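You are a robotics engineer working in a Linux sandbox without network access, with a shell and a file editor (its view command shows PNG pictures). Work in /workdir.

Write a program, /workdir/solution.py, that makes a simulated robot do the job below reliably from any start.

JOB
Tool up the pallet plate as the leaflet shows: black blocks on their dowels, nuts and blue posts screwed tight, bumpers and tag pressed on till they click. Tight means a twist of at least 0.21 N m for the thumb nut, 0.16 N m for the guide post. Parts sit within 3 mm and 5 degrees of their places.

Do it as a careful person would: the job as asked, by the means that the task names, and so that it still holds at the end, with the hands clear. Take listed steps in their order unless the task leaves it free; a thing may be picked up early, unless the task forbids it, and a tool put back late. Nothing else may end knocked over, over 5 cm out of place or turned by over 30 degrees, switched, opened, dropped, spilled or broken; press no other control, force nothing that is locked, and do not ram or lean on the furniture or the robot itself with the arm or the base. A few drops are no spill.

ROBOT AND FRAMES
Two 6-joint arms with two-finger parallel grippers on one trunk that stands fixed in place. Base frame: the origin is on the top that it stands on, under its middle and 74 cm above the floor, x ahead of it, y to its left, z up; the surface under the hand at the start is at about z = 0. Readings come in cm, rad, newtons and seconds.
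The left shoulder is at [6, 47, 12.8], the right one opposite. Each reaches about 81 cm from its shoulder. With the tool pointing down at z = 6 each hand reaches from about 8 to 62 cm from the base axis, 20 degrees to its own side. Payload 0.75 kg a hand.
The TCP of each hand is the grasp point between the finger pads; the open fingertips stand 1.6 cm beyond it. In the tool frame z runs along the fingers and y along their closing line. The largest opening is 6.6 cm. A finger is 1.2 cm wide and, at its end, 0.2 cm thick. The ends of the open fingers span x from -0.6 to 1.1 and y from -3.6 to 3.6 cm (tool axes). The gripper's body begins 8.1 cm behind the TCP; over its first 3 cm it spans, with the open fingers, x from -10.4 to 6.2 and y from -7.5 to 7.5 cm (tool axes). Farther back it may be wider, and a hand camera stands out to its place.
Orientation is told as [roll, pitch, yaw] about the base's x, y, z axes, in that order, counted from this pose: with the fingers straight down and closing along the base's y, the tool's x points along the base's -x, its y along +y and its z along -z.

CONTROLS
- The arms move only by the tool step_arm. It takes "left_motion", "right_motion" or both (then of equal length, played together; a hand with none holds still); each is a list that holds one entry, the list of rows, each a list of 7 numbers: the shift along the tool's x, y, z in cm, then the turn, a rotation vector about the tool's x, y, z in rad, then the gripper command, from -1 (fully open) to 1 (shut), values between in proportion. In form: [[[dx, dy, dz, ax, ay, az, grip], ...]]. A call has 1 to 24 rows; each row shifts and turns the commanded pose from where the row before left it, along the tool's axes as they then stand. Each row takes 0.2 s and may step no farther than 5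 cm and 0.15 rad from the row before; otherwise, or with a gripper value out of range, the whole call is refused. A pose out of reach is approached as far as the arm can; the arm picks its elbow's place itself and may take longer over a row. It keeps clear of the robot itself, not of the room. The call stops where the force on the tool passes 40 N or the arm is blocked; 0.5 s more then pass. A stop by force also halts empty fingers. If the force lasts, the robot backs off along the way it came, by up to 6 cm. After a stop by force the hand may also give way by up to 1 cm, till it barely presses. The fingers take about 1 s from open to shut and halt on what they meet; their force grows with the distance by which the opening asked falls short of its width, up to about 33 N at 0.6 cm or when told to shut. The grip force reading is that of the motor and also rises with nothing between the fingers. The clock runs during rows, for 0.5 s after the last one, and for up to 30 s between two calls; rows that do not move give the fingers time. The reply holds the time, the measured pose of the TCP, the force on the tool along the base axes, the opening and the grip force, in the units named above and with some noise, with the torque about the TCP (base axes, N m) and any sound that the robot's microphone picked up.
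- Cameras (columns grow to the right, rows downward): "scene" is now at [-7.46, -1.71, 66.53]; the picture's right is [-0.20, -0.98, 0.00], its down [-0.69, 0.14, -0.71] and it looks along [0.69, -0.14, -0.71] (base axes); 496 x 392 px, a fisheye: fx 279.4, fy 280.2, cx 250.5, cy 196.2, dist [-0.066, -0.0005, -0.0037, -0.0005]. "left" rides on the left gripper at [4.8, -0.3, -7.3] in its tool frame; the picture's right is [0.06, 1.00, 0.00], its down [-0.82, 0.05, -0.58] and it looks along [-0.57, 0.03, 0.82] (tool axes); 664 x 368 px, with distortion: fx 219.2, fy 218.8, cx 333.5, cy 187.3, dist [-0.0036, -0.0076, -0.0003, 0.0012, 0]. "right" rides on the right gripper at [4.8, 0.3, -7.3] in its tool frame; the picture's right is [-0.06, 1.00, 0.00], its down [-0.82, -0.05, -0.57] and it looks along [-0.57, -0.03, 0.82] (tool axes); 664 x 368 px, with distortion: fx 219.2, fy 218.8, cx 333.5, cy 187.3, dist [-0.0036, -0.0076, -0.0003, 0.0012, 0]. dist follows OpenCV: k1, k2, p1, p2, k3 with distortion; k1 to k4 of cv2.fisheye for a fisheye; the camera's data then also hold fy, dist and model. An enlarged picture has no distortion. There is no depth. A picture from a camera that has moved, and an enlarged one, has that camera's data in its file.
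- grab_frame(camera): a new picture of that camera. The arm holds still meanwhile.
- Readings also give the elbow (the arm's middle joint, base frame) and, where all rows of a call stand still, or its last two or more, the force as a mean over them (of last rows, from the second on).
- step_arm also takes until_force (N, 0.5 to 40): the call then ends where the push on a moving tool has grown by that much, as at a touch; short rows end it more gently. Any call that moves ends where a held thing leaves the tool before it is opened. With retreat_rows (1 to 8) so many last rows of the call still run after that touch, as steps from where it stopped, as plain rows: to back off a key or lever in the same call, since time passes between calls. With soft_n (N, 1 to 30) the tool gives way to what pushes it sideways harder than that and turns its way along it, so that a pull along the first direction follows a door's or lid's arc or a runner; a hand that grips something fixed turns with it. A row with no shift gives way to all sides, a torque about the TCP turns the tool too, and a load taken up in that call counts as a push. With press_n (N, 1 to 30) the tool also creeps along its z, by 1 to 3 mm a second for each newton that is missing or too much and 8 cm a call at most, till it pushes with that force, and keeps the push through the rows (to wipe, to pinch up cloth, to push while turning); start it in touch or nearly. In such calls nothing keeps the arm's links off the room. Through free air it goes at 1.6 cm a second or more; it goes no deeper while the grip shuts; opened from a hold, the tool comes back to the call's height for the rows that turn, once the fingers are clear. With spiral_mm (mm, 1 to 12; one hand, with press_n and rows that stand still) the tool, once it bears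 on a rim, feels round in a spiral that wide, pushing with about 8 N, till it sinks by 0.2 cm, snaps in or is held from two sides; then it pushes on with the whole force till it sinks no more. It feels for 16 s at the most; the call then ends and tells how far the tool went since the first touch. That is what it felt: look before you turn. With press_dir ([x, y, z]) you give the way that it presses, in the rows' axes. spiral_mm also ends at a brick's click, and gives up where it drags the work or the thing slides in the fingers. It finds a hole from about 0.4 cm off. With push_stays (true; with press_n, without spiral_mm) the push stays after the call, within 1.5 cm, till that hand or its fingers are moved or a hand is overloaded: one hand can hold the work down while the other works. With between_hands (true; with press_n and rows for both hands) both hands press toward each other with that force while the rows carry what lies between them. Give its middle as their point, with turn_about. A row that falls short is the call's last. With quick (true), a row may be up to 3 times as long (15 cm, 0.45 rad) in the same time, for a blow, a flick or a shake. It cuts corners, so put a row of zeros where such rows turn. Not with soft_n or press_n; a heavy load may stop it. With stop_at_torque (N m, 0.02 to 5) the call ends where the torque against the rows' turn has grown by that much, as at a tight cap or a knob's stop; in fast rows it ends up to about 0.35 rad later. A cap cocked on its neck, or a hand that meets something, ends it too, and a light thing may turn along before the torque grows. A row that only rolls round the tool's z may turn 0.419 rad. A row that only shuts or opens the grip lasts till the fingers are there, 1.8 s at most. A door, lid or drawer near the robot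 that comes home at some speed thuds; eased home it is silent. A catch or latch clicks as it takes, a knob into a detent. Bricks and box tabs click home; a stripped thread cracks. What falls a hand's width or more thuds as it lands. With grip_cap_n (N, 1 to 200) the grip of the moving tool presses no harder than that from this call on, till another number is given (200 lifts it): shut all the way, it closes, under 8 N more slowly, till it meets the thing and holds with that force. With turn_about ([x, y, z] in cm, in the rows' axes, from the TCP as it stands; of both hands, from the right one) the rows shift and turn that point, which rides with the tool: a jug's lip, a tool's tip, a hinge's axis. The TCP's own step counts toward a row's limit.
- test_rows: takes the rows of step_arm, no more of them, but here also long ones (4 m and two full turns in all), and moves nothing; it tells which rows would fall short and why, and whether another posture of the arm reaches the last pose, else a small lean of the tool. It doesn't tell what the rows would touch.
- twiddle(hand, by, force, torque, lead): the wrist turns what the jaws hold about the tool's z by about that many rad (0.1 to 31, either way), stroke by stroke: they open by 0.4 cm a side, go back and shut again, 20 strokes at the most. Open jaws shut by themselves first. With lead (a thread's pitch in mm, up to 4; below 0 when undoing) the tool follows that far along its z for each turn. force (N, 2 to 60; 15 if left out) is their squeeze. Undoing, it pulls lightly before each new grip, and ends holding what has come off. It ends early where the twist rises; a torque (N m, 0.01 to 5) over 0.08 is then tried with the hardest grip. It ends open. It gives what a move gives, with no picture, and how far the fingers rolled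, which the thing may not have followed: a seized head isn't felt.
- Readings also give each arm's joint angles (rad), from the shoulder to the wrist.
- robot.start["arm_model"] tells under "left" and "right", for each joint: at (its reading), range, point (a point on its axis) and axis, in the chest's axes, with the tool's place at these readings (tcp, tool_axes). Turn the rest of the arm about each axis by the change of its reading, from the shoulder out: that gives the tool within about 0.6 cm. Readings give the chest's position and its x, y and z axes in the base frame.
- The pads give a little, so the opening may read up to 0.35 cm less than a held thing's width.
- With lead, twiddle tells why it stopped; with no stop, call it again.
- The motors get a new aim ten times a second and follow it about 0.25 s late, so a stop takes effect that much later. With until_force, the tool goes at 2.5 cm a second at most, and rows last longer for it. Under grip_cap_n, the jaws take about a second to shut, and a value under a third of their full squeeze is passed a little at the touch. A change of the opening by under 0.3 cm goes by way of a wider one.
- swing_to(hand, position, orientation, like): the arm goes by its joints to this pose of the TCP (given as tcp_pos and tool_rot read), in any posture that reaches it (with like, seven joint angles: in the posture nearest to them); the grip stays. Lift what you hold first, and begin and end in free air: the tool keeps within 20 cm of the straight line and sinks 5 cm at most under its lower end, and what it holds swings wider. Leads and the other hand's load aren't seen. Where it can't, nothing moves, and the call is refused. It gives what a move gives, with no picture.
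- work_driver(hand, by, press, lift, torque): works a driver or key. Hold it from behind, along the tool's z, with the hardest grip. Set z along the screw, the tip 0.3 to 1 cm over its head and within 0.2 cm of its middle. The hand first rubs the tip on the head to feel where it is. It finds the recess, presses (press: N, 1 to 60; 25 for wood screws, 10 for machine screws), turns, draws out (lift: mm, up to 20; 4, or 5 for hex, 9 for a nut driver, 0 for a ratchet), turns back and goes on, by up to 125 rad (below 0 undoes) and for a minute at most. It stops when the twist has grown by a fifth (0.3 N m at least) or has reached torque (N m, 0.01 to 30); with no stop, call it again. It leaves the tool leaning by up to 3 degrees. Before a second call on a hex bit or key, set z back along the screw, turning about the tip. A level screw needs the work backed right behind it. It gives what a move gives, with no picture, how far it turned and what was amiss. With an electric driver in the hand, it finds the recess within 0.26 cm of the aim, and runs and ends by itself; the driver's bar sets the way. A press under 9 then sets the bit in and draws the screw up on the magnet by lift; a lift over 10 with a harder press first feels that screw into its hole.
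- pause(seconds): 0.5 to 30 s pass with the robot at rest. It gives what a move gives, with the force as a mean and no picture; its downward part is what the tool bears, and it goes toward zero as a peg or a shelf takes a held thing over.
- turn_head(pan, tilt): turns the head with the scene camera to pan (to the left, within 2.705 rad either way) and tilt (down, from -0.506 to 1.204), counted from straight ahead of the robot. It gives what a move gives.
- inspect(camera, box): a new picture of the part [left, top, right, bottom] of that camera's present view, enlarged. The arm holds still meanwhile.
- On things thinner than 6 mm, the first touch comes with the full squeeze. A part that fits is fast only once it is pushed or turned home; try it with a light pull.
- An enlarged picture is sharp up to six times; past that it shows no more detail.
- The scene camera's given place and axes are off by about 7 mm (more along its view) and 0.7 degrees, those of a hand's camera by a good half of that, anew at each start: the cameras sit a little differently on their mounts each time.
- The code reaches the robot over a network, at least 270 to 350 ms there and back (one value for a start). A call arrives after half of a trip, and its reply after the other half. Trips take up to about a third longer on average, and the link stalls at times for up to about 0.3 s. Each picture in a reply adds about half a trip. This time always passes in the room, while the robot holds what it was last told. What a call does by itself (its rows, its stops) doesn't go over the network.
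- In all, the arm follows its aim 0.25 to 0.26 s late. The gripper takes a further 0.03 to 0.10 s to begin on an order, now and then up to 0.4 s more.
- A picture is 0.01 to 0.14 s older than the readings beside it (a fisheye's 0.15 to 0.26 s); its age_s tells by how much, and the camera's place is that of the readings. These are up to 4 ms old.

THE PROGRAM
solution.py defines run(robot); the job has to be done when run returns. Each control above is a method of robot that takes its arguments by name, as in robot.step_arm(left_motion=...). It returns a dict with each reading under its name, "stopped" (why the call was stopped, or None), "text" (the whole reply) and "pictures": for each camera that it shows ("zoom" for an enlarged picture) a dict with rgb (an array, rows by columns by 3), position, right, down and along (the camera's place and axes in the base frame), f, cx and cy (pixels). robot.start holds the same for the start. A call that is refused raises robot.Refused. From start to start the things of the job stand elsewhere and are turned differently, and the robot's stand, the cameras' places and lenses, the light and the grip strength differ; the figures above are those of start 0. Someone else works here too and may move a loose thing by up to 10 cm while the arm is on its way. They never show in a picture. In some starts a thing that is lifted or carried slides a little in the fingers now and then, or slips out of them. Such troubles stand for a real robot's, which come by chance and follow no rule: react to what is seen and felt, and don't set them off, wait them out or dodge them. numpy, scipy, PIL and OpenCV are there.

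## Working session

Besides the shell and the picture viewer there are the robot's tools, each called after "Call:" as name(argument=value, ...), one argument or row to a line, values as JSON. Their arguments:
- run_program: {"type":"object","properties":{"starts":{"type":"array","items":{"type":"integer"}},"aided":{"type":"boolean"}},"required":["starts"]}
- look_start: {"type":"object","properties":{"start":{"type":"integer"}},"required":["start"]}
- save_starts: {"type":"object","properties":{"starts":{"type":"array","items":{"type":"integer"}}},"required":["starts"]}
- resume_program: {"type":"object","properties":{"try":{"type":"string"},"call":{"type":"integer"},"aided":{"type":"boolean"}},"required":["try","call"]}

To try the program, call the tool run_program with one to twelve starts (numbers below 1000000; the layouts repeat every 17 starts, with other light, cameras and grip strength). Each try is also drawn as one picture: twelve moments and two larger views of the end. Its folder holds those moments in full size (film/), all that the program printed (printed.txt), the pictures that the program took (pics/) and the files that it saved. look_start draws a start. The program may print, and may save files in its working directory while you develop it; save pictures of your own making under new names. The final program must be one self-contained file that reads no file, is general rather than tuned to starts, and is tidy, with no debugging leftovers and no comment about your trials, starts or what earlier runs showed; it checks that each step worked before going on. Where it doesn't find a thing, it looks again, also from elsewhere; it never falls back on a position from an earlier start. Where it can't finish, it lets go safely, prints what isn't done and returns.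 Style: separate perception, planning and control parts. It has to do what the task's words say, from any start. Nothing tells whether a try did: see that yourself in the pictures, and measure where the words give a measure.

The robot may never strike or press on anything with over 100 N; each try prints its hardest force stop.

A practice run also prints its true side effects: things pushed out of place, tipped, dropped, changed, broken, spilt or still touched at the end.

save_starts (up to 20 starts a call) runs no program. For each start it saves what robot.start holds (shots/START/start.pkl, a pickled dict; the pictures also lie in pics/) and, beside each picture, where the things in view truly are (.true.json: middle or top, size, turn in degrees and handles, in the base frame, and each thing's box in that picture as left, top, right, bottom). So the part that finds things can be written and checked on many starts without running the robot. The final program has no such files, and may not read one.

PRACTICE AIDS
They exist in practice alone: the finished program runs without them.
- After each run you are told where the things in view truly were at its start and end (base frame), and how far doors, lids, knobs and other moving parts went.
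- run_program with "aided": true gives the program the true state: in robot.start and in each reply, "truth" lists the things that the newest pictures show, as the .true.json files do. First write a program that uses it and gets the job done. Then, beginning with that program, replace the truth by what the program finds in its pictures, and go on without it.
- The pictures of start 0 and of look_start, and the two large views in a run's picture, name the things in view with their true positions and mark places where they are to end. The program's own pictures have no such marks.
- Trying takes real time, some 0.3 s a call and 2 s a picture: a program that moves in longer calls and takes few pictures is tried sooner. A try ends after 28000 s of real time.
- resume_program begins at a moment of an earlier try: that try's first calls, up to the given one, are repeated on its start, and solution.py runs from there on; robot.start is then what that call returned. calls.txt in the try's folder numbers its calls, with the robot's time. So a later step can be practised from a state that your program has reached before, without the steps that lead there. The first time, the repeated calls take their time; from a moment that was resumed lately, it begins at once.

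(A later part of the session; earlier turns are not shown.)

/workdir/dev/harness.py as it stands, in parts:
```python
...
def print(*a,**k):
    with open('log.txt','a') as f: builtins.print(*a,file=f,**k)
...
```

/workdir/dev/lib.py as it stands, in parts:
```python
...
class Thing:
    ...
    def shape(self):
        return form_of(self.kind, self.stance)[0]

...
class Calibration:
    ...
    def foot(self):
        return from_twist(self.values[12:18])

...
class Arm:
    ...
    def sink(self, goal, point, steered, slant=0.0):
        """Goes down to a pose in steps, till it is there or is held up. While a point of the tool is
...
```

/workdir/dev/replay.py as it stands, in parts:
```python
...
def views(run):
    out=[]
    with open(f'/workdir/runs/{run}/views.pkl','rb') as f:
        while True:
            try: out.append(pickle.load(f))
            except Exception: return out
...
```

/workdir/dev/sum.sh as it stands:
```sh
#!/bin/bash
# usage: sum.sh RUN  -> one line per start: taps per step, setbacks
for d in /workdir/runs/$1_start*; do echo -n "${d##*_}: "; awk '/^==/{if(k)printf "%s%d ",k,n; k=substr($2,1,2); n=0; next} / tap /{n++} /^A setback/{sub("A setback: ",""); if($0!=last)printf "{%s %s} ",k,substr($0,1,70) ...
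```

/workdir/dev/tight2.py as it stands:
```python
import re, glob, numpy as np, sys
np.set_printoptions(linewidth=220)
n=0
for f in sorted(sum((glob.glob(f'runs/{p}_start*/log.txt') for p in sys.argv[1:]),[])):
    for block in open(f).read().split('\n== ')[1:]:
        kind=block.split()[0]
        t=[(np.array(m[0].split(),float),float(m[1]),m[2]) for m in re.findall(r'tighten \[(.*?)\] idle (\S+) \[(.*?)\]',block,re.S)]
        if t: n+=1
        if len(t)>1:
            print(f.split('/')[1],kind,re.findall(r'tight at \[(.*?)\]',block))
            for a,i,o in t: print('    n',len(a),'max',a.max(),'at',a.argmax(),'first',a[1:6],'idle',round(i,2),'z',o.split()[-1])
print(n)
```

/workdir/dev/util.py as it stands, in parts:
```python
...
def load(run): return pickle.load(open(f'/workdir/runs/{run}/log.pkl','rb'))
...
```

```bash
cd /workdir; cp dev/final_033.py solution.py; dev/sum.sh 034 | cut -c1-200 | head -80
```

```text
start110: <['low> ta1 bu1 bu1 bu1 bu1 lo1 sh1 nu3 nu1 pi1 pi2 lo1 lo1 ta3 po1 po1 | UNDONE [] t 1416.9 cpu 73
start116: ta1 bu1 bu1 bu1 bu1 lo1 sh1 nu1 {nu it is not where it was seen.} <['nut']> <['nut']> <['nut']> {nu the nut is not to be found.} nu0 | UNDONE ['nut', 'pin', 'pin', 'low block', 'low block', 
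start118: ta1 {bu it is harder to get at than it seemed.} bu1 {bu it is not where it was seen.} <['bumper']> bu1 bu1 bu1 lo1 {sh the arm was stopped in row 22 (left hand): the held thing left the too}
start31: ta1 bu1 bu1 bu1 bu1 {lo the arm was stopped in row 9 (left hand): the held thing left the tool} <['long> lo1 sh1 nu1 nu1 pi1 pi1 lo1 lo1 ta2 {po it has slipped in the fingers.} po2 po1 | UNDO
start48: ta1 bu1 bu1 bu1 bu1 lo1 sh1 nu1 nu3 pi1 pi1 lo1 lo1 ta1 po1 po1 | UNDONE [] t 1338.4 cpu 63
```

```bash
cd /workdir && awk '/^== nut/{n++} n>=2' runs/034_start116/log.txt | cut -c1-220 | head -120
```

```text
== nut [29.77  -2.047  3.4  ] t 691.6
   fetch nut [((0, 0), array([20.6, 38.9, -0. ]))] 0.95 0.95
     track nut 0.61 [-1.2 -0.5]
  #86 measure nut score 0.65 n 148 moved [ 1.  -0.1 -1.3] [ 0.1  0.  -0. ]
   [436 test_rows t=None]  every row is in reach
   plan left nut [19.5 38.5 -0.1] 0.95 0.64 [ 0.04 -0.03  1.95  0.    0.   -0.52] barred 0
  #87 measure nut score 0.01 n 147 moved [27.2  2.8  0. ] [ 0. -0.  0.]
A setback: it is not where it was seen.
   seek ['nut'] [] 700.4
      ? pin (0, 0) [240 312] 2.0 0.63 55 [29.2 18.6 -0. ]
      ? pin (0, 0) [267 324] 2.0 0.65 49 [32.7 20.  -0. ]
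      ? pin (0, 0) [ 93 186] 2.0 0.65 49 [29.  18.6  0. ]
      ? low block (0, 0) [471 204] 1.54 0.23 98 [60.4 26.3  0. ]
      ? low block (0, 0) [465 225] 1.55 0.23 98 [60.4 26.3  0. ]
      ? pin (0, 0) [381 471] 2.0 0.63 80 [30.2 19.1 -0. ]
      ? pin (0, 0) [387 429] 2.0 0.61 72 [33.7 20.4  0. ]
      ? low block (0, 0) [168  99] 1.04 0.1 88 [57.1 26.1  0. ]
      ? tall block (0, 0) [168  99] 0.91 0.18 176 [55.3 24.8  0. ]
      ? low block (0, 0) [147  39] 0.96 0.14 80 [72.  30.  -0.1]
      ? low block (0, 0) [168 123] 1.1 0.24 88 [57.6 25.7  0. ]
      ? tall block (0, 0) [168 123] 0.91 0.19 176 [55.1 24.8  0. ]
      ? low block (0, 0) [183  45] 0.98 0.11 80 [72.2 30.  -0. ]
      ? low block (0, 0) [171 147] 1.09 0.24 88 [57.6 25.8  0. ]
      ? tall block (0, 0) [171 147] 0.92 0.17 176 [55.7 24.9  0. ]
      ? pin (0, 0) [156 321] 2.0 0.62 72 [33.1 19.9 -0. ]
      ? pin (0, 0) [159 357] 2.0 0.65 72 [29.7 18.6 -0. ]
      ? post (0, 0) [477 171] 1.62 0.68 120 [ 37.3 -32.4   0.7]
      ? post (0, 0) [276 207] 1.86 0.74 152 [ 36.6 -39.6   0.6]
      ? post (0, 0) [204 255] 1.73 0.66 154 [ 36.7 -32.4   0.6]
      ? low block (0, 0) [357 306] 1.74 0.69 98 [ 32.6 -46.3  -0.1]
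      ? low block (0, 0) [306 225] 1.53 0.46 69 [ 43.7 -48.5  -0. ]
      ? low block (0, 0) [306 201] 1.53 0.45 69 [ 43.7 -48.5  -0. ]
      ? low block (0, 0) [309 234] 1.49 0.83 66 [ 43.9 -48.3  -0. ]
      ? low block (0, 0) [252  54] 1.06 0.32 80 [ 72.7 -62.2  -0. ]
      ? post (0, 0) [90 30] 1.67 0.6 142 [ 36.1 -32.1   0.6]
      ? post (0, 0) [150   3] 1.24 0.75 65 [ 36.1 -39.3   0.7]
      ? low block (0, 0) [168 363] 0.91 0.37 110 [  8.4 -14.9   0. ]
      ? tall block (0, 0) [168 363] 1.75 0.79 198 [  9.2 -16.   -0.1]
      ? low block (0, 0) [228  63] 1.7 0.71 88 [ 32.  -45.9  -0. ]
      ? low block (0, 0) [180  12] 0.9 0.1 23 [ 42.  -47.9   0. ]
      ? tall block (0, 0) [339 231] 0.91 0.18 176 [  8.2 -40.6   0. ]
      ? low block (0, 0) [435 240] 0.91 0.24 98 [ 13.4 -19.9  -0. ]
      ? tall block (0, 0) [435 240] 1.76 0.82 176 [ 10.4 -16.1  -0. ]
      ? low block (0, 0) [63 66] 0.9 0.17 88 [30.6 19.1 -0. ]
      ? pin (0, 0) [66 69] 2.0 0.63 61 [32.4 19.5 -0. ]
      ? pin (0, 0) [72 96] 2.0 0.68 61 [29.  18.2  0. ]
      ? pin (0, 0) [441 219] 2.0 0.65 69 [30.3 19.3 -0. ]
      ? pin (0, 0) [459 183] 2.0 0.63 68 [33.8 20.6 -0. ]
     track pin 0.6 [-1.  -0.6]
     track pin 0.68 [-1.  -0.7]
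      ? pin (0, 0) [345 171] 2.0 0.59 67 [32.8 20.  -0. ]
      ? pin (0, 0) [312 150] 2.0 0.68 63 [29.3 18.6 -0. ]
     track pin 0.64 [-0.  0.]
     track pin 0.71 [-0.  0.]
      ? pin (0, 0) [291 123] 2.0 0.71 62 [29.3 18.6 -0. ]
      ? pin (0, 0) [324 147] 2.0 0.63 63 [32.8 20.  -0. ]
     track pin 0.68 [0.2 0.1]
     track pin 0.62 [0.2 0.1]
      ? low block (0, 0) [ 75 105] 0.94 0.14 80 [ 2.   3.4 -0. ]
      ? low block (0, 0) [114 132] 0.98 0.11 80 [2.2 3.3 0. ]
      ? tall block (0, 0) [114 132] 0.99 0.19 129 [ 3.3  2.1 -0. ]
      ? low block (0, 0) [138 168] 0.94 0.12 80 [4.8 0.9 0. ]
      ? tall block (0, 0) [138 168] 0.94 0.19 111 [2.7 1.7 0.1]
      ? pin (0, 0) [447 117] 2.0 0.62 66 [29.5 18.7  0. ]
      ? pin (0, 0) [486 123] 2.0 0.68 62 [32.9 20.   0. ]
     track pin 0.67 [-0.1  0. ]
     track pin 0.73 [-0.1  0. ]
      ? low block (0, 0) [63 63] 0.96 0.11 72 [ 2.9  2.9 -0. ]
      ? low block (0, 0) [105 120] 0.98 0.11 80 [ 5.1  0.  -0. ]
      ? pin (0, 0) [489  75] 2.0 0.67 66 [32.9 20.   0. ]
      ? pin (0, 0) [447  66] 2.0 0.73 65 [29.4 18.7  0. ]
      ? pin (0, 0) [348  99] 2.0 0.34 51 [22.6 11.6 -0. ]
      ? low block (0, 0) [489  48] 1.31 0.19 131 [59.  26.1 -0. ]
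      ? low block (0, 0) [474  93] 1.32 0.19 130 [59.  26.1 -0. ]
      ? pin (0, 0) [375 417] 2.0 0.54 140 [33.6 20.2 -0. ]
      ? pin (0, 0) [372 486] 2.0 0.58 106 [30.1 18.9 -0. ]
      ? pin (0, 0) [225  87] 2.0 0.54 119 [33.2 19.9 -0. ]
      ? pin (0, 0) [225 138] 2.0 0.57 121 [29.8 18.6 -0. ]
      ? low block (0, 0) [165  42] 0.9 0.36 87 [56.2 25.5 -0. ]
      ? pin (0, 0) [132 408] 2.0 0.55 140 [29.8 18.6 -0. ]
      ? pin (0, 0) [126 327] 2.0 0.56 140 [33.2 19.9 -0. ]
      ? low block (0, 0) [360 225] 1.42 0.21 168 [60.3 26.3  0. ]
      ? low block (0, 0) [360 267] 1.43 0.21 168 [60.  26.2  0. ]
      ? low block (0, 0) [309 183] 0.91 0.23 168 [65.9 33.2  0.1]
      ? low block (0, 0) [342 300] 1.42 0.21 168 [60.1 26.2  0. ]
      ? tall block (0, 0) [  3 108] 0.91 0.18 156 [65.7 28.8 -0. ]
      ? tall block (0, 0) [393 435] 1.45 0.75 235 [  9.9 -16.1  -0.1]
      ? low block (0, 0) [264 156] 0.9 0.27 176 [  8.6 -14.4   0. ]
      ? tall block (0, 0) [264 156] 1.79 0.76 274 [  9.5 -16.1  -0.1]
      ? post (0, 0) [138   3] 0.91 0.63 60 [ 36.4 -32.3   0.7]
      ? post (0, 0) [144  51] 0.92 0.63 60 [ 36.4 -32.3   0.7]
      ? low block (0, 0) [372  48] 1.21 0.76 92 [ 32.4 -46.2  -0. ]
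      ? tall block (0, 0) [ 63 393] 1.39 0.76 228 [  9.  -15.9  -0.2]
      ? post (0, 0) [441  84] 1.77 0.66 176 [ 36.9 -39.7   0.5]
      ? post (0, 0) [312 132] 1.75 0.59 179 [ 37.  -32.5   0.4]
      ? low block (0, 0) [489 135] 0.99 0.4 30 [ 43.6 -48.8  -0. ]
      ? low block (0, 0) [489  93] 0.99 0.44 29 [ 43.7 -48.7  -0. ]
      ? low block (0, 0) [489 135] 1.01 0.41 30 [ 43.6 -48.8   0. ]
      ? low block (0, 0) [489  93] 1.01 0.43 29 [ 43.7 -48.7   0. ]
      ? post (0, 0) [459 345] 1.15 0.54 132 [ 37.1 -32.4   0.6]
      ? post (0, 0) [453 399] 1.08 0.54 132 [ 37.1 -32.4   0.6]
      ? post (0, 0) [447 453] 1.0 0.54 132 [ 37.1 -32.4   0.6]
      ? low block (0, 0) [42 78] 1.7 0.45 168 [ 43.2 -48.2  -0.1]
      ? low block (0, 0) [150 213] 1.74 0.68 168 [ 32.2 -46.1  -0.2]
      ? tall block (0, 0) [195 372] 0.93 0.07 273 [  8.6 -40.3  -0. ]
      ? tall block (0, 0) [264 408] 0.91 0.15 273 [  7.6 -40.2   0. ]
      ? post (0, 0) [186 210] 1.83 0.64 177 [ 36.6 -39.6   0.5]
      ? post (0, 0) [ 57 285] 1.75 0.57 180 [ 36.7 -32.4   0.4]
      ? low block (0, 0) [339 390] 1.74 0.7 198 [ 32.5 -46.3  -0.2]
      ? low block (0, 0) [243 228] 1.61 0.75 115 [ 43.8 -48.3  -0.2]
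      ? post (0, 0) [357 378] 1.06 0.59 127 [ 36.8 -39.6   0.6]
      ? post (0, 0) [354 432] 1.03 0.59 127 [ 36.8 -39.6   0.6]
      ? post (0, 0) [351 486] 0.96 0.58 127 [ 36.7 -39.5   0.6]
      ? low block (0, 0) [414 405] 1.54 0.47 198 [ 43.7 -48.6   0. ]
      ? low block (0, 0) [408 360] 1.54 0.47 198 [ 43.7 -48.6   0. ]
      ? low block (0, 0) [399 450] 1.52 0.47 198 [ 43.7 -48.6   0. ]
      ? low block (0, 0) [417 429] 1.45 0.47 198 [ 43.7 -48.6   0. ]
      ? low block (0, 0) [414 381] 1.48 0.47 198 [ 43.7 -48.6   0. ]
      ? low block (0, 0) [309  78] 0.93 0.35 142 [ 73.2 -62.5   0. ]
      ? low block (0, 0) [  3 384] 1.38 0.74 133 [ 43.7 -48.2  -0.1]
```

View /workdir/runs/034_start116/film.png

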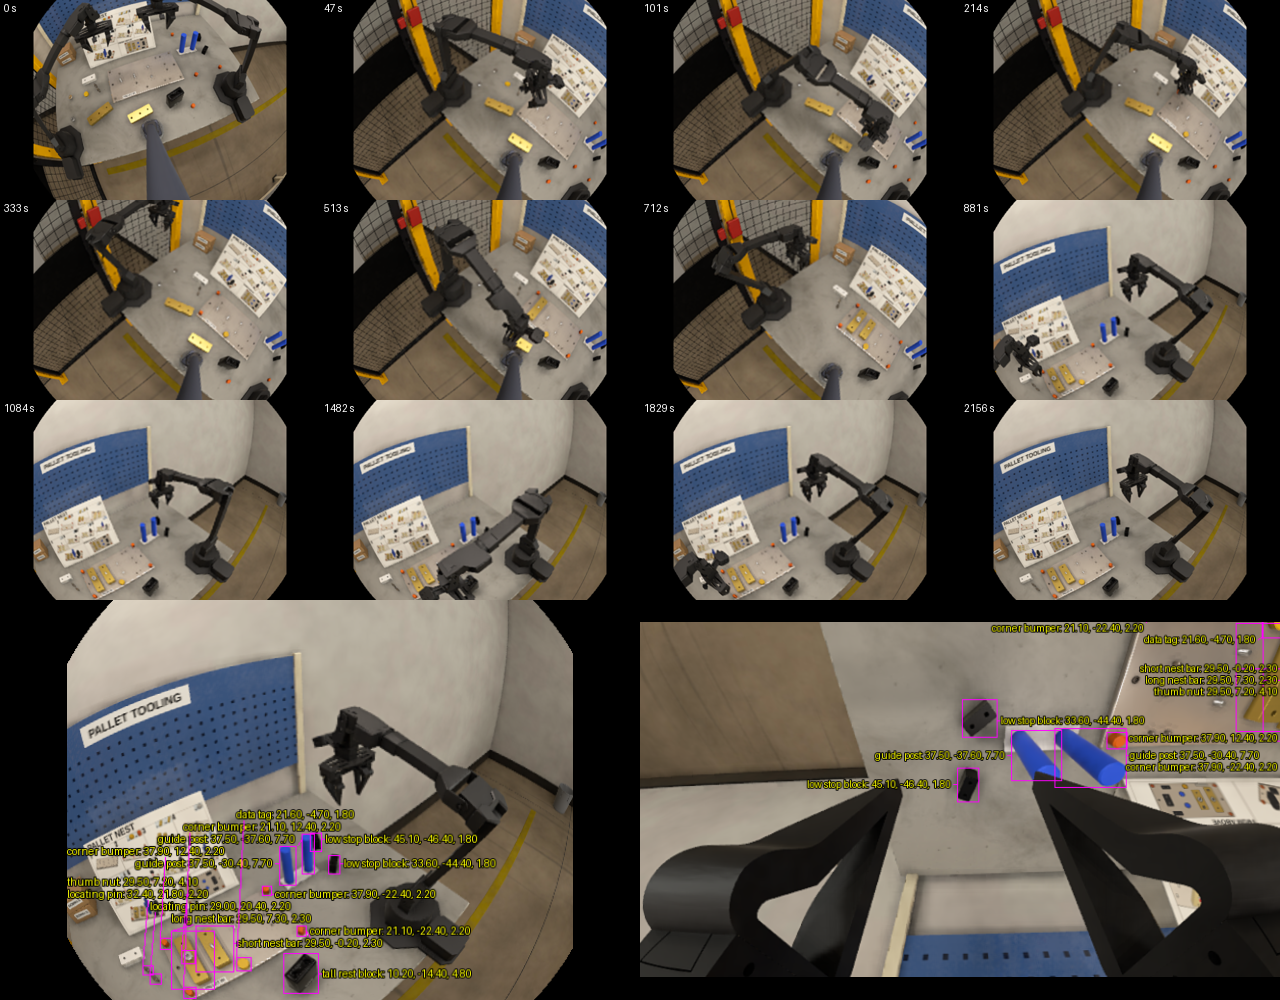

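```bash
cd /workdir && sed -n 70,122p dev/src/20_shapes.py; sed -n 115,252p dev/src/25_world.py
```

```text
    "post holder": Shape([box(4.4, 12, HOLDER_TOP, 0.2)]),
    "pin holder": Shape([box(3.6, 9, 2.4, 0.2)]),
    "plate": Shape([box(20, 38, PLATE_TOP, 0.3)] + [
        Solid(piece.profile + (0, PLATE_TOP), at=piece.at) for piece in PLATE.solids]),
    "leaflet": Shape([Solid([(0.05, -0.3), (0.05, 0)], (14.8, 20.95))],
                     [mark(x, y, 0, 0.02, core) for x, y, core in LEAFLET_PANELS]),
    "leaflet stand": Shape([box(19.6, 42, 0.7, 0.1, at=(9.6, 0))]),
    "snag": capped(1.5, 2.0, 0.1, 0.1),
    "stock": Shape([box(9, 13.5, 12, 0.2)]),
    "back wall": Shape([box(2, 60, 50, 0.1, at=(0, y)) for y in (-30, 30)]),
    "fence": Shape([box(90, 2, 50, 0.1)]),
    "arm foot": Shape([Solid([(10.6, 0), (10.6, 0.8)]), Solid([(7.3, 0), (7.3, 8)]), Solid([(5.5, 0), (5.5, 17)]),
                       box(12, 10, 8, 1, at=(-12, 0))]),
    "trunk": Shape([Solid([(5.4, 0), (5.4, 5)]), box(7.8, 7.8, 9, 1), box(7, 6.4, 12, 0.3, at=(0.4, 0))]
                   + [Solid([(3.3, z), (3.3, z + 8)], at=(3 - 0.36 * z, 0)) for z in (12, 20, 28, 36)]),
}

# The bench's corners, and what is fixed on and around it, counted from the bolted plate.
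BENCH = np.array([(-36, -60), (44, 60)])
FURNITURE = {"plate": (0, 0), "post holder": (7.95, -29), "pin holder": (9.45, 31), "stock": (36.4, 47.6),
             "back wall": (44, 0), "fence": (0, 67)}


OPEN = 6.6


class Fingers:
    """The two fingers at an opening, in the tool's frame."""

    FRONT, REAR, BACK = (0.87, 0.02, 1.6), (-0.12, 0.02, 1.6), (0.87, 0.2, 1.6)
    BACK_UP, REAR_UP = (1.415, 1.25, -1.0), (-0.825, 0.15, -1.0)
    WEDGE = [FRONT, REAR, BACK, (-0.13, 0.19, 1.6), (2.1, 2.4, -3.5), (-2.4, 0.4, -5.8), (-2.4, 2.6, -5.8),
             (2.0, 0.3, -5.8), (2.1, 2.6, -5.8)]
    KNUCKLE = [(x, y, z) for x, z in ((2.1, -3.6), (2.85, -4.6), (2.6, -5.8), (2.2, -7.1), (-2.2, -6.0))
               for y in (0.5, 2.7)]

    def __init__(self, opening):
        self.opening = opening

    def sides(self, points):
        return [(np.array(points) + (0, self.opening / 2, 0)) * (1, side, 1) for side in (1, -1)]

    def outline(self, eye, focal, pixels):
        """The edges of the tips that stand out against the background for the hand's camera."""
        points, tangents = [], []
        for line in ((self.FRONT, self.REAR), (self.BACK, self.BACK_UP), (self.REAR, self.REAR_UP)):
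            for start, end in self.sides(line):
                points.append(start + np.linspace(0.08, 0.92, 25)[:, None] * (end - start))
                tangents.append(np.tile(unit(end - start), (25, 1)))
        return np.vstack(points), np.vstack(tangents), np.zeros(150, int)

    def pieces(self):
        return self.sides(self.WEDGE) + self.sides(self.KNUCKLE)
def placed(things):
    return [(thing.shape, thing.pose) for thing in things]


class World:
    """What is known of the bench: the plate's pose, the parts, and the things to stay clear of."""

    def __init__(self):
        self.plate = None
        self.parts = []
        self.fixtures = []
        self.lost = []

    def furnish(self, plate, shoulders):
        self.plate = plate
        self.fixtures = [Thing(kind, plate @ upright(*place, -PLATE_TOP)) for kind, place in FURNITURE.items()]
        self.place_robot(shoulders)

    def place_robot(self, shoulders, middle=(0, 0)):
        """Notes where the robot's trunk and the feet of its arms stand."""
        self.fixtures = [thing for thing in self.fixtures if thing.kind not in ("trunk", "arm foot")]
        self.fixtures += [Thing("arm foot", upright(*shoulder[:2])) for shoulder in shoulders]
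        self.fixtures.append(Thing("trunk", upright(*middle[:2])))

    def fixture(self, kind):
        return next(thing for thing in self.fixtures if thing.kind == kind)

    def on_bench(self, points):
        local = apply(inverse(self.plate), points)[..., :2]
        return np.all((local > BENCH[0] + 1.5) & (local < BENCH[1] - 1.5), axis=-1)

    def level(self, place):
        """The height of what a part would stand on there."""
        bars = [part for part in self.parts if part.mounted and part.kind in BARS]
        for thing in [*bars, *map(self.fixture, SLABS)]:
            slab = thing.shape.solids[0]
            if slab.distance(apply(inverse(thing.pose), [(*place[:2], thing.place[2] + 0.4)]))[0] < 0:
                return slab.profile[-1, 1] + PLATE_TOP * thing.mounted
        return 0.0

    def loose(self, kind):
        return [part for part in self.parts if part.kind == kind and not part.mounted]

    def shortfall(self, kind):
        return sum(wanted == kind for wanted, _ in STEPS) - sum(part.kind == kind for part in self.parts)

    def undone(self):
        return STEPS[sum(part.mounted for part in self.parts):]

    def next_seat(self, kind):
        return next(self.plate @ place for wanted, place in self.undone() + STEPS if wanted == kind)

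    def is_on_thread(self, part):
        """Whether a part has been put on the stud onto which it is to be screwed."""
        offset = part.place - self.next_seat(part.kind)[:3, 3]
        return (part.handling.fastening == "screw" and np.linalg.norm(offset[:2]) < 0.8
                and offset[2] < part.handling.engaged)

    def missing(self):
        return [kind for kind in HANDLING if self.shortfall(kind) > 0]

    def forms(self, kind):
        """What a part of this kind may look like: it stands upright, unless one is missing that a hand has touched."""
        if self.shortfall(kind) > 0 and any(part.kind == kind and part.touched for part in self.lost):
            return fallen_forms(kind)
        return [Thing(kind)]

    def credible(self, part):
        """Whether a part may be where it seems to be. One that may have fallen is not where a close
        look has found none, nor in a fixture; a steel one does not lie far from where it was lost."""
        if not part.doubtful:
            return self.on_bench(part.place)
        lost = [other for other in self.lost if other.kind == part.kind]
        fixtures = placed(thing for thing in self.fixtures if thing.kind not in SLABS)
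        return (self.on_bench(part.place) and not overlaps(part.shape, part.pose, fixtures)
                and not any(other.doubtful and part.apart(other) < 1.5 for other in lost)
                and (part.kind not in STEEL or part.stance != LYING or any(part.apart(other) < 14 for other in lost)))

    def note(self, found):
        """Takes in the parts found in one picture. A part that is new though none of its kind is
        missing has been moved there from nearby, or else is doubtful."""
        found, unmatched = list(found), [part for part in self.parts if not part.mounted]
        pairs = [(new, old) for new in found for old in unmatched if new.kind == old.kind]
        for new, old in sorted(pairs, key=lambda pair: pair[0].apart(pair[1])):
            if new in found and old in unmatched and new.apart(old) < (2.5 if self.shortfall(new.kind) > 0 else 12):
                if not (new.has_fallen or old.has_fallen):
                    old.pose = new.pose
                found.remove(new)
                unmatched.remove(old)
        for new in found:
            self.parts.append(replace(new, doubtful=new.doubtful or self.shortfall(new.kind) <= 0))

    def lose(self, part):
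        """Strikes a part off, and keeps in mind where it was last."""
        self.parts.remove(part)
        self.lost.append(part)

    def last_seen(self):
        """Where the missing parts were lost, the latest first."""
        return [part.place for part in self.lost[::-1] if part.was_real and part.kind in self.missing()]

    def widen_search(self):
        """Forgets where close looks have found nothing, and allows that any lost part may have fallen."""
        self.lost = [replace(part, doubtful=False, touched=True) for part in self.lost if part.was_real]

    def others(self, part=None, within=25):
        """Shapes and poses of the parts that may hide some of this one."""
        return placed(other for other in self.parts
                      if other is not part and (part is None or other.apart(part) < within))

    def assembly(self):
        """The plate with all that is mounted on it, in the plate's frame."""
        return Group([(PLATE, np.eye(4))]
                     + [(part.shape, inverse(self.plate) @ part.pose) for part in self.parts if part.mounted])

    def targets(self, shape, seat):
        """The pegs, or else the holes, that a part meets at its seat: as one shape, and its pose."""
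        def met(pieces, pose):
            tops = [(*piece.at, piece.profile[-1, 1]) for piece in pieces]
            spots = apply(inverse(seat) @ pose, tops)
            return [piece for piece, spot in zip(pieces, spots)
                    if spot[2] > 0.3 and shape.distance(np.array([[*spot[:2], 0.7]]))[0] < 0]

        for part in self.parts:
            if part.mounted and part.shape.marks and not met(PLATE.solids, self.plate):
                if holes := met(part.shape.marks, part.pose):
                    return Shape([], holes), part.pose
        return Shape(met(PLATE.solids, self.plate)), self.plate

    def spots(self, step, near):
        """A grid of places on the bench in front of the robot, those near a place first."""
        grid = np.moveaxis(np.mgrid[step // 2:64:step, -64:65:step, 0:1], 0, -1).reshape(-1, 3).astype(float)
        grid = grid[self.on_bench(grid)]
        return grid[np.argsort(np.linalg.norm(grid[:, :2] - near[:2], axis=1))]


def cloud_of(things):
    return np.vstack([apply(thing.pose, thing.shape.cloud) for thing in things])
```

```bash
cd /workdir && cat > dev/t35.py <<'EOF'
import pickle, sys, numpy as np, cv2
run=sys.argv[1]; P=np.array(eval(sys.argv[2]),float)
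f=open(f'runs/{run}/views.pkl','rb'); out=[]; n=0
while True:
    try: v=pickle.load(f)
    except EOFError: break
    n+=1
    if n<int(sys.argv[3]): continue
    p=np.linalg.inv(v['pose'])@np.r_[P,1]
    if p[2]<=0: continue
    px=v['f']*p[:2]/p[2]+v['centre']; img=cv2.imdecode(v['rgb'],1)[:,:,::-1]
    if 20<px[0]<img.shape[1]-20 and 20<px[1]<img.shape[0]-20:
        r=int(v['f']*7/p[2]); c=cv2.getRectSubPix(np.ascontiguousarray(img),(2*r,2*r),(float(px[0]),float(px[1])))
        c=cv2.resize(c,(300,300),interpolation=cv2.INTER_CUBIC); c=(255*(c/255.)**0.6).astype(np.uint8)
        cv2.putText(c,f"{n} {v['name']}",(3,14),0,0.5,(0,255,255)); out.append((r,c))
out=[c for r,c in sorted(out,key=lambda o:-o[0])[:8]]
while len(out)%4: out.append(out[0]*0)
cv2.imwrite('view/foot.png',np.vstack([np.hstack(out[i:i+4]) for i in range(0,len(out),4)]))
EOF
python3 dev/t35.py 034_start116 "(11.9,42.9,0.8)" 88
```

```text
(no output)
```

View /workdir/view/foot.png

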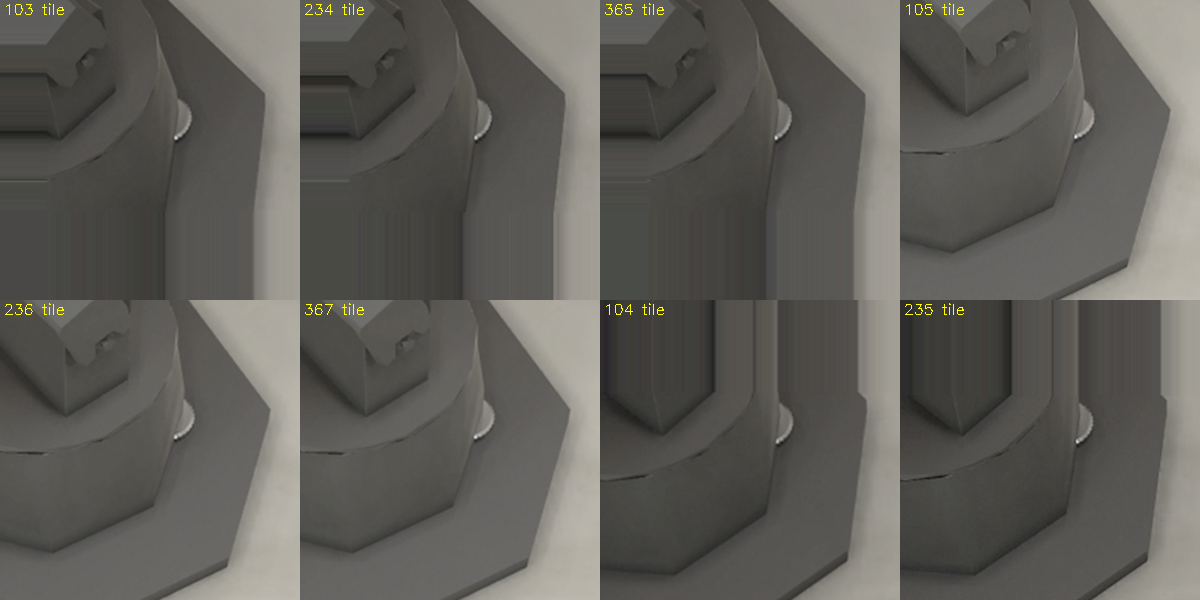

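```bash
cd /workdir && dev/sum.sh 034 | cut -c1-600; python3 dev/tight2.py 034 | cut -c1-130
```

```text
start110: <['low> ta1 bu1 bu1 bu1 bu1 lo1 sh1 nu3 nu1 pi1 pi2 lo1 lo1 ta3 po1 po1 | UNDONE [] t 1416.9 cpu 73
start116: ta1 bu1 bu1 bu1 bu1 lo1 sh1 nu1 {nu it is not where it was seen.} <['nut']> <['nut']> <['nut']> {nu the nut is not to be found.} nu0 | UNDONE ['nut', 'pin', 'pin', 'low block', 'low block', 'tall block', 'post', 'post'] t 2155.8 cpu 270
start118: ta1 {bu it is harder to get at than it seemed.} bu1 {bu it is not where it was seen.} <['bumper']> bu1 bu1 bu1 lo1 {sh the arm was stopped in row 22 (left hand): the held thing left the too} <['short> sh1 nu2 nu1 pi1 pi1 lo1 lo1 ta10 po1 po1 | UNDONE [] t 1568.9 cpu 90
start31: ta1 bu1 bu1 bu1 bu1 {lo the arm was stopped in row 9 (left hand): the held thing left the tool} <['long> lo1 sh1 nu1 nu1 pi1 pi1 lo1 lo1 ta2 {po it has slipped in the fingers.} po2 po1 | UNDONE [] t 1477.2 cpu 71
start48: ta1 bu1 bu1 bu1 bu1 lo1 sh1 nu1 nu3 pi1 pi1 lo1 lo1 ta1 po1 po1 | UNDONE [] t 1338.4 cpu 63
034_start110 nut ['0.3 0.9 1. ']
    n 4 max 0.32 at 3 first [0.04 0.22 0.32] idle 0.11 z 0.5
    n 2 max 0.18 at 1 first [0.18] idle 0.11 z 0.4
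034_start110 nut [' 0.1 -1.2  0.9']
    n 2 max 0.32 at 1 first [0.32] idle 0.12 z 1.3
    n 2 max 0.36 at 1 first [0.36] idle 0.12 z 1.2
034_start110 post ['-0.4 -1.   0.3']
    n 2 max 0.28 at 1 first [0.28] idle 0.14 z 0.1
    n 2 max 0.57 at 1 first [0.57] idle 0.14 z 0.1
034_start110 post ['-0.1 -0.2 -0.4']
    n 2 max 0.4 at 1 first [0.4] idle 0.12 z 0.
    n 2 max 0.37 at 1 first [0.37] idle 0.12 z 0.
034_start116 nut ['-0.3 -1.3  1.2']
    n 4 max 0.39 at 3 first [0.13 0.24 0.39] idle 0.11 z 1.
    n 2 max 0.16 at 1 first [0.16] idle 0.11 z 1.
034_start118 nut [' 0.9 -1.5  0.9']
    n 4 max 0.3 at 3 first [0.13 0.06 0.3 ] idle 0.15 z 0.7
    n 2 max 0.17 at 1 first [0.17] idle 0.15 z 0.6
034_start118 nut [' 1.1 -1.5  1. ']
    n 3 max 0.36 at 2 first [0.21 0.36] idle 0.12 z 1.
    n 3 max 0.29 at 2 first [0.05 0.29] idle 0.12 z 1.
034_start118 post ['-0.1 -0.3  1. ']
    n 3 max 0.4 at 2 first [0.18 0.4 ] idle 0.14 z 0.7
    n 2 max 0.51 at 1 first [0.51] idle 0.14 z 0.7
034_start118 post ['-0.8 -0.3 -0.2']
    n 2 max 0.31 at 1 first [0.31] idle 0.15 z -0.
    n 2 max 0.54 at 1 first [0.54] idle 0.15 z -0.
034_start31 nut ['-0.5 -1.8  0.9']
    n 4 max 0.34 at 3 first [-0.1   0.15  0.34] idle 0.18 z 0.4
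    n 2 max 0.12 at 1 first [0.12] idle 0.18 z 0.4
034_start31 nut [' 0.  -1.3  1.3']
    n 6 max 0.36 at 5 first [0.25 0.17 0.08 0.22 0.36] idle 0.15 z 1.
    n 2 max 0.36 at 1 first [0.36] idle 0.15 z 0.9
034_start31 post [' 0.  -0.7  0.4']
    n 2 max 0.32 at 1 first [0.32] idle 0.1 z 0.3
    n 2 max 0.31 at 1 first [0.31] idle 0.1 z 0.3
034_start31 post ['-0.2 -0.9  0.1']
    n 2 max 0.27 at 1 first [0.27] idle 0.11 z 0.2
    n 2 max 0.51 at 1 first [0.51] idle 0.11 z 0.2
034_start48 nut [' 0.2 -1.9  1. ']
    n 8 max 0.47 at 7 first [0.01 0.25 0.28 0.03 0.16] idle 0.13 z 0.3
    n 4 max 0.31 at 3 first [0.04 0.11 0.31] idle 0.13 z 0.2
034_start48 nut [' 0.8 -0.9  0.7']
    n 6 max 0.35 at 5 first [0.22 0.08 0.17 0.18 0.35] idle 0.15 z 0.8
    n 2 max 0.27 at 1 first [0.27] idle 0.15 z 0.7
034_start48 post [' 0.3 -0.3  0.8']
    n 2 max 0.32 at 1 first [0.32] idle 0.11 z 0.
    n 2 max 0.29 at 1 first [0.29] idle 0.11 z 0.
034_start48 post ['-0.2 -0.8  0.3']
    n 2 max 0.28 at 1 first [0.28] idle 0.12 z 0.2
    n 2 max 0.34 at 1 first [0.34] idle 0.12 z 0.2
17
```

```bash
cd /workdir && for s in 116 31 48; do echo "--- $s"; awk '/^== short/{n=1} /^== nut/{n=0} n' runs/034_start$s/log.txt | grep -v "^      ?\|track" | cut -c1-170 | grep "fetch\|plan\|relay\|grasp\|setback\|tap\|test_rows"; done; echo; awk '/^== tall/{n=1} /^== post/{n=0} n' runs/034_start118/log.txt | grep -v "^      ?\|track\|sink" | cut -c1-170 | head -70
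```

```text
--- 116
   fetch short bar [((0, 0), array([9.9, 0.9, 0. ]))] -1.15 -0.52
   [340 test_rows t=None]  every row is in reach
   plan left short bar [9.8 1.1 0. ] -1.15 -0.96 [-2.54  0.    2.94  0.   -0.3   0.  ] barred 0
     grasp [-1.561 -0.013  3.444] [-16.8  -0. ] 4.38
     grasp [-1.559 -0.013  3.446] [-16.8   0.2] 4.38
     grasp [-1.553 -0.005  3.442] [-16.5   0. ] 4.38
   tap 0 aim [0. 0.] 0.0 touch [ 0.3 -0.2] at [ 0.5 -0.2 -0.3]
--- 31
   fetch short bar [((0, 0), array([9.2, 2.4, 0. ]))] -0.79 -0.33
   [393 test_rows t=None]  every row is in reach
   plan left short bar [9.3 2.4 0.1] -0.79 -0.86 [-2.54  0.    2.14  0.   -0.3   0.  ] barred 0
     grasp [-1.819 -0.001  2.733] [-16.8   0.5] 4.36
     grasp [-1.814  0.018  2.717] [-16.8   0.2] 4.36
     grasp [-1.81   0.016  2.724] [-16.6   0.1] 4.36
   tap 0 aim [0. 0.] 0.0 touch [-0.2 -0.5] at [ 0.1 -0.8  0.8]
--- 48
   fetch short bar [((0, 0), array([10. ,  2.2,  0. ]))] -1.14 -0.49
   [339 test_rows t=None]  every row is in reach
   plan left short bar [ 9.9  2.4 -0. ] -1.14 -0.95 [-2.54  0.    2.14  0.   -0.3   0.  ] barred 0
     grasp [-1.581 -0.029  2.962] [-20.8  -0. ] 4.35
     grasp [-1.582 -0.023  2.963] [-20.9  -0.2] 4.35
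     grasp [-1.561 -0.011  2.982] [-21.4  -0.3] 4.35
   tap 0 aim [0. 0.] 0.0 touch [-0.  -0.3] at [ 0.1 -0.5  1. ]

== tall block [29.707 -7.087  1.2  ] t 1165.5
   fetch tall block [((0, 0), array([ 49.4, -27.8,   0. ]))] 2.12 2.12
  #150 measure tall block score 0.68 n 312 moved [-0.3 -0.  -2. ] [-0.1  0.2  0.1]
   [699 test_rows t=None]  every row is in reach
   plan right tall block [ 49.5 -27.9  -0.2] 2.12 2.12 [0.  0.  7.2 0.  0.  0. ] barred 0
  #151 measure tall block score 0.53 n 329 moved [ 0.1  0.7 -0. ] [ 0.5 -0.1 -0.1]
  #152 held tall block score 0.47 n 237 moved [-0.6  1.2  1.4] [ 0.4 -0.1  0.2]
     grasp [0.163 0.12  6.799] [-0.1 -0.7] 3.56
  #153 held tall block score 0.43 n 257 moved [-0.2  0.1 -0.2] [ 0.1  0.2 -0.4]
     grasp [0.178 0.126 6.82 ] [-0.3 -0.8] 3.56
  #154 plate score 0.58 n 210 moved [-0.7  0.4 -0.2] [ 0.2 -0.1  0.1]
  #155 target score 0.61 n 144 moved [ 0.  0. -0.] [ 0. -0.  0.]
  #156 held tall block score 0.49 n 263 moved [-0.2 -0.5  0.2] [-0.3  0.1 -0.1]
     grasp [0.2   0.076 6.801] [-0.4 -0.5] 3.56
   tap 0 aim [0. 0.] 0.0 touch [-0.   0.7] at [-0.3  0.3  9. ]
  #157 held tall block score 0.50 n 277 moved [ 0.1  0.2 -0.1] [ 0.1 -0.1 -0. ]
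     grasp [0.19  0.096 6.807] [-0.3 -0.6] 3.56
   tap 1 aim [ 0.  -0.5] 0.0 touch [-0.4  0.2] at [-0.3  0.5  9.2]
  #158 held tall block score 0.50 n 275 moved [-0.1 -0.1  0. ] [-0.1  0.  -0. ]
     grasp [0.198 0.082 6.805] [-0.4 -0.6] 3.56
   tap 2 aim [ 0.2 -0.5] 0.0 touch [-0.  -0.1] at [-0.2  0.3  9. ]
  #159 held tall block score 0.53 n 273 moved [-0.1  0.1  0. ] [ 0.   0.1 -0. ]
     grasp [0.21  0.088 6.802] [-0.5 -0.6] 3.56
   tap 3 aim [ 0.8 -0.5] 0.018 touch [ 0.8 -1. ] at [ 1.3 -0.5 11. ]
  #160 held tall block score 0.42 n 267 moved [-0.2 -0.2  0.1] [-0.2  0.1  0.3]
     grasp [0.226 0.069 6.788] [-0.6 -0.4] 3.56
  #161 plate score 0.54 n 183 moved [-0.9  0.3 -0.3] [0.1 0.  0.1]
  #162 target score 0.61 n 83 moved [ 0.  0. -0.] [ 0.  0. -0.]
  #163 held tall block score 0.50 n 271 moved [ 0.1  0.2 -0.1] [ 0.1 -0.  -0.2]
     grasp [0.211 0.088 6.802] [-0.5 -0.6] 3.56
   tap 4 aim [1.  0.2] 0.018 touch [1.9 1.1] at [ 2.   1.5 11. ]
  #164 held tall block score 0.52 n 272 moved [ 0.  0. -0.] [ 0.   0.  -0.1]
     grasp [0.21  0.092 6.804] [-0.5 -0.6] 3.56
   tap 5 aim [-0.5 -0.8] 0.018 touch [-0.9 -0.5] at [-0.9 -0.5 11.1]
  #165 held tall block score 0.46 n 265 moved [-0.3 -0.3  0.1] [-0.2  0.2  0.1]
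     grasp [0.236 0.06  6.796] [-0.7 -0.4] 3.56
   tap 6 aim [1. 0.] -0.018 touch [ 0.6 -0.7] at [ 1.4  1.  11.1]
  #166 held tall block score 0.48 n 253 moved [-0.6 -0.2  0.1] [-0.2  0.5  0.1]
     grasp [0.294 0.042 6.789] [-1.2 -0.2] 3.56
   tap 7 aim [1.  0.5] -0.018 touch [0.1 0.3] at [-0.3  0.3  9.1]
  #167 held tall block score 0.56 n 281 moved [0.1 0.1 0.1] [ 0.  -0.1  0.2]
     grasp [0.28  0.052 6.782] [-1.1 -0.2] 3.56
  #168 plate score 0.69 n 324 moved [-0.4 -0.  -0.7] [-0.   0.2  0.2]
  #169 target score 0.91 n 64 moved [-0. -0. -0.] [-0. -0.  0.]
  #170 held tall block score 0.46 n 264 moved [-0.1 -0.   0.1] [-0.   0.   0.1]
     grasp [0.286 0.047 6.769] [-1.1 -0.2] 3.56
   tap 8 aim [1.2 0.2] -0.018 touch [1.  0.5] at [ 0.9  0.4 11.7]
  #171 held tall block score 0.51 n 282 moved [ 0.1 -0.   0.7] [-0.1 -0.2  0.3]
     grasp [0.273 0.044 6.701] [-0.9 -0.1] 3.56
   tap 9 aim [-1.2  1. ] 0 touch [-1.1  0.6] at [-1.   0.6  2.8]
  #172 seated score 0.50 n 342 moved [0.4 0.8 0.9] [ 0.6 -0.4  0. ]
The tall block is in its place.
```

```bash
cd /workdir && cat > dev/t36.py <<'EOF'
import re, glob, numpy as np, sys
for want in sys.argv[1:]:
  print('=====',want)
  for f in sorted(glob.glob('runs/0[23]?_start*/log.txt')):
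    for block in open(f).read().split('\n== ')[1:]:
        if not block.startswith(want): continue
        out=[]; sink=None; pressed=''
        for l in block.split('\n'):
            if l.startswith('      sink'):
                m=re.findall(r'\[(.*?)\]',l); sink=(float(m[-1].split()[-1]),re.search(r'F (\S+)',l)[1]); pressed=''
            if 'press' in l or 'pushes' in l or 'push' in l: pressed='P'
            if l.startswith('   tap'):
                z=float(re.findall(r'\[(.*?)\]',l)[-1].split()[-1])
                out.append(f"{sink[0]:.1f}/{float(sink[1]):.0f}N{pressed}>{z:.1f}")
        if len(out)>1 or 'P' in ''.join(out) or want=='tall': print(f.split('/')[1],' '.join(out))
EOF
python3 dev/t36.py tall low long short | cut -c1-260
```

```text
===== tall
020_start0 14.4/11N>11.6 12.5/10N>1.8
020_start2 11.8/10N>8.6 14.0/10N>9.0 4.7/10N>1.6
020_start3 4.8/10N>2.0 13.4/5N>10.3 14.6/9N>11.5 14.8/7N>12.1 13.0/9N>10.0 13.2/11N>10.2 15.0/10N>12.1 12.9/10N>9.8 12.9/10N>2.3 15.0/9N>11.8 15.0/10N>11.8 14.7/10N>11.4 13.3/10N>10.7 14.7/10N>11.8 13.5/10N>10.6 15.4/9N>12.3 15.2/10N>12.1 5.6/12N>2.4 13.5/7N>1
021_start1 22.7/11N>13.5 6.4/10N>3.4
021_start10 4.1/11N>0.9
021_start11 5.2/10N>2.3
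021_start12 11.6/9N>8.5 13.3/11N>10.2 11.1/9N>8.0 13.3/10N>10.2 12.3/13N>9.4 14.0/13N>11.1 4.4/15N>1.5
021_start13 12.7/8N>9.2 4.2/10N>1.3
021_start14 4.3/15N>2.0
021_start5 11.7/10N>8.7 11.7/10N>8.6 3.8/13N>0.9
021_start6 11.6/10N>8.9 11.9/8N>10.0 5.4/11N>1.5
021_start7 11.8/9N>8.6 4.1/10N>1.2
021_start8 4.6/12N>1.7
022_start11 
022_start15 
022_start16 
022_start4 
022_start5 
022_start6 
022_start7 
022_start9 
023_start34 4.4/8N>1.6
023_start36 5.5/7N>2.5
023_start37 12.1/9N>8.9 4.9/8N>2.0
023_start39 4.7/10N>1.8
023_start40 6.2/7N>1.9
023_start41 6.1/10N>3.0
023_start43 4.5/12N>1.6
023_start45 5.3/10N>1.5
023_start49 4.8/10N>2.2
027_start11 
027_start12 14.2/7N>11.3 4.3/15N>1.4
027_start16 5.0/9N>2.3
027_start2 
027_start8 5.0/9N>1.8
029_start1 5.0/12N>1.5
029_start2 4.0/13N>1.0
029_start21 6.7/10N>3.9
029_start25 4.5/10N>1.6
029_start28 4.8/9N>1.8
029_start29 
029_start38 13.8/9N>10.6 11.3/7N>8.5 4.0/9N>1.0
029_start4 13.5/7N>10.8 15.3/7N>12.2 6.9/10N>3.9
029_start5 4.2/7N>1.2
030_start10 5.8/12N>2.1
030_start13 5.2/10N>2.3
030_start14 4.1/11N>1.2
030_start15 5.9/11N>1.7
030_start2 5.2/9N>1.9
030_start3 5.0/10N>1.8
030_start6 4.6/8N>1.9
030_start7 15.5/10N>12.4 15.3/10N>12.1 15.1/12N>12.1 15.1/11N>12.3 14.0/9N>10.7 14.2/10N>11.2 14.3/7N>11.3 14.2/9N>11.4 14.6/7N>11.2 14.1/12N>11.3 14.0/12N>10.6 13.9/8N>11.4 14.6/13N>11.2 14.3/8N>11.6 14.2/11N>10.3 13.7/9N>10.6 15.0/9N>11.8 14.8/10N>11.8 14.8/
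034_start110 12.2/10N>9.2 14.4/10N>11.5 4.9/13N>1.9
034_start118 11.8/10N>9.0 12.3/7N>9.2 12.0/9N>9.0 14.0/12N>11.0 14.2/6N>11.0 14.1/10N>11.1 14.0/10N>11.1 12.1/9N>9.1 14.6/7N>11.7 5.1/11N>2.8
034_start31 11.8/10N>9.0 3.9/14N>1.1
034_start48 3.7/7N>0.9
===== low
021_start1 10.6/9N>8.2 1.6/8N>-1.3
021_start13 12.4/4N>9.4 12.6/9N>9.6 2.7/7N>-0.4
023_start37 11.7/9N>8.8 12.2/9N>9.2 2.2/14N>-0.7
027_start16 8.3/11N>5.8 8.7/9N>5.9 8.5/10N>5.8 8.7/9N>6.0 8.5/9N>5.3 8.3/7N>5.1 1.1/10N>-2.0
030_start10 -0.1/4N>-3.2 2.1/9N>-0.6
===== long
020_start2 38.6/6N>35.6 38.3/10N>35.4 4.7/12N>1.9
020_start3 38.5/12N>35.2 4.9/9N>2.3 5.4/10N>2.4 17.8/5N>11.9 5.1/12N>2.1 3.0/13N>0.5
021_start1 37.5/8N>34.7 36.7/6N>33.8 3.1/8N>0.4
021_start12 36.5/5N>34.1 3.8/7N>0.4
021_start6 37.6/12N>34.8 4.5/9N>0.3
023_start35 36.8/10N>34.0 38.1/7N>35.1 3.3/13N>0.7
023_start40 37.9/5N>34.7 37.4/6N>34.3 38.1/5N>35.2 38.5/4N>35.4 4.2/7N>0.7
023_start50 38.1/6N>35.1 37.9/9N>34.8 37.3/12N>34.2 37.1/9N>34.1 36.3/12N>33.2 2.7/12N>-0.9
027_start0 37.5/4N>34.8 37.6/5N>34.5 37.2/4N>34.4 15.2/7N>10.5 18.0/8N>13.7 15.7/7N>12.1 41.3/10N>38.5 40.4/8N>37.4 16.1/7N>10.1 15.6/5N>10.6 4.6/9N>1.3
027_start1 36.1/7N>33.3 3.0/7N>0.1
029_start1 36.3/9N>33.5 3.1/9N>0.3
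030_start6 37.7/7N>34.6 38.1/7N>35.1 38.4/5N>35.4 38.8/8N>35.7 3.8/11N>0.4
030_start7 36.6/10N>33.2 36.3/10N>33.2 2.9/9N>-0.7
===== short
020_start2 38.7/8N>35.6 38.4/10N>35.8 38.7/10N>35.5 14.4/4N>0.7
021_start1 35.7/6N>18.9 35.9/9N>32.9 12.5/10N>9.0 2.8/9N>-0.4
023_start43 38.2/5N>35.2 3.5/7N>0.2
023_start50 36.7/6N>33.2 3.0/12N>0.3
029_start29 37.0/6N>34.1 2.7/7N>-0.3
```

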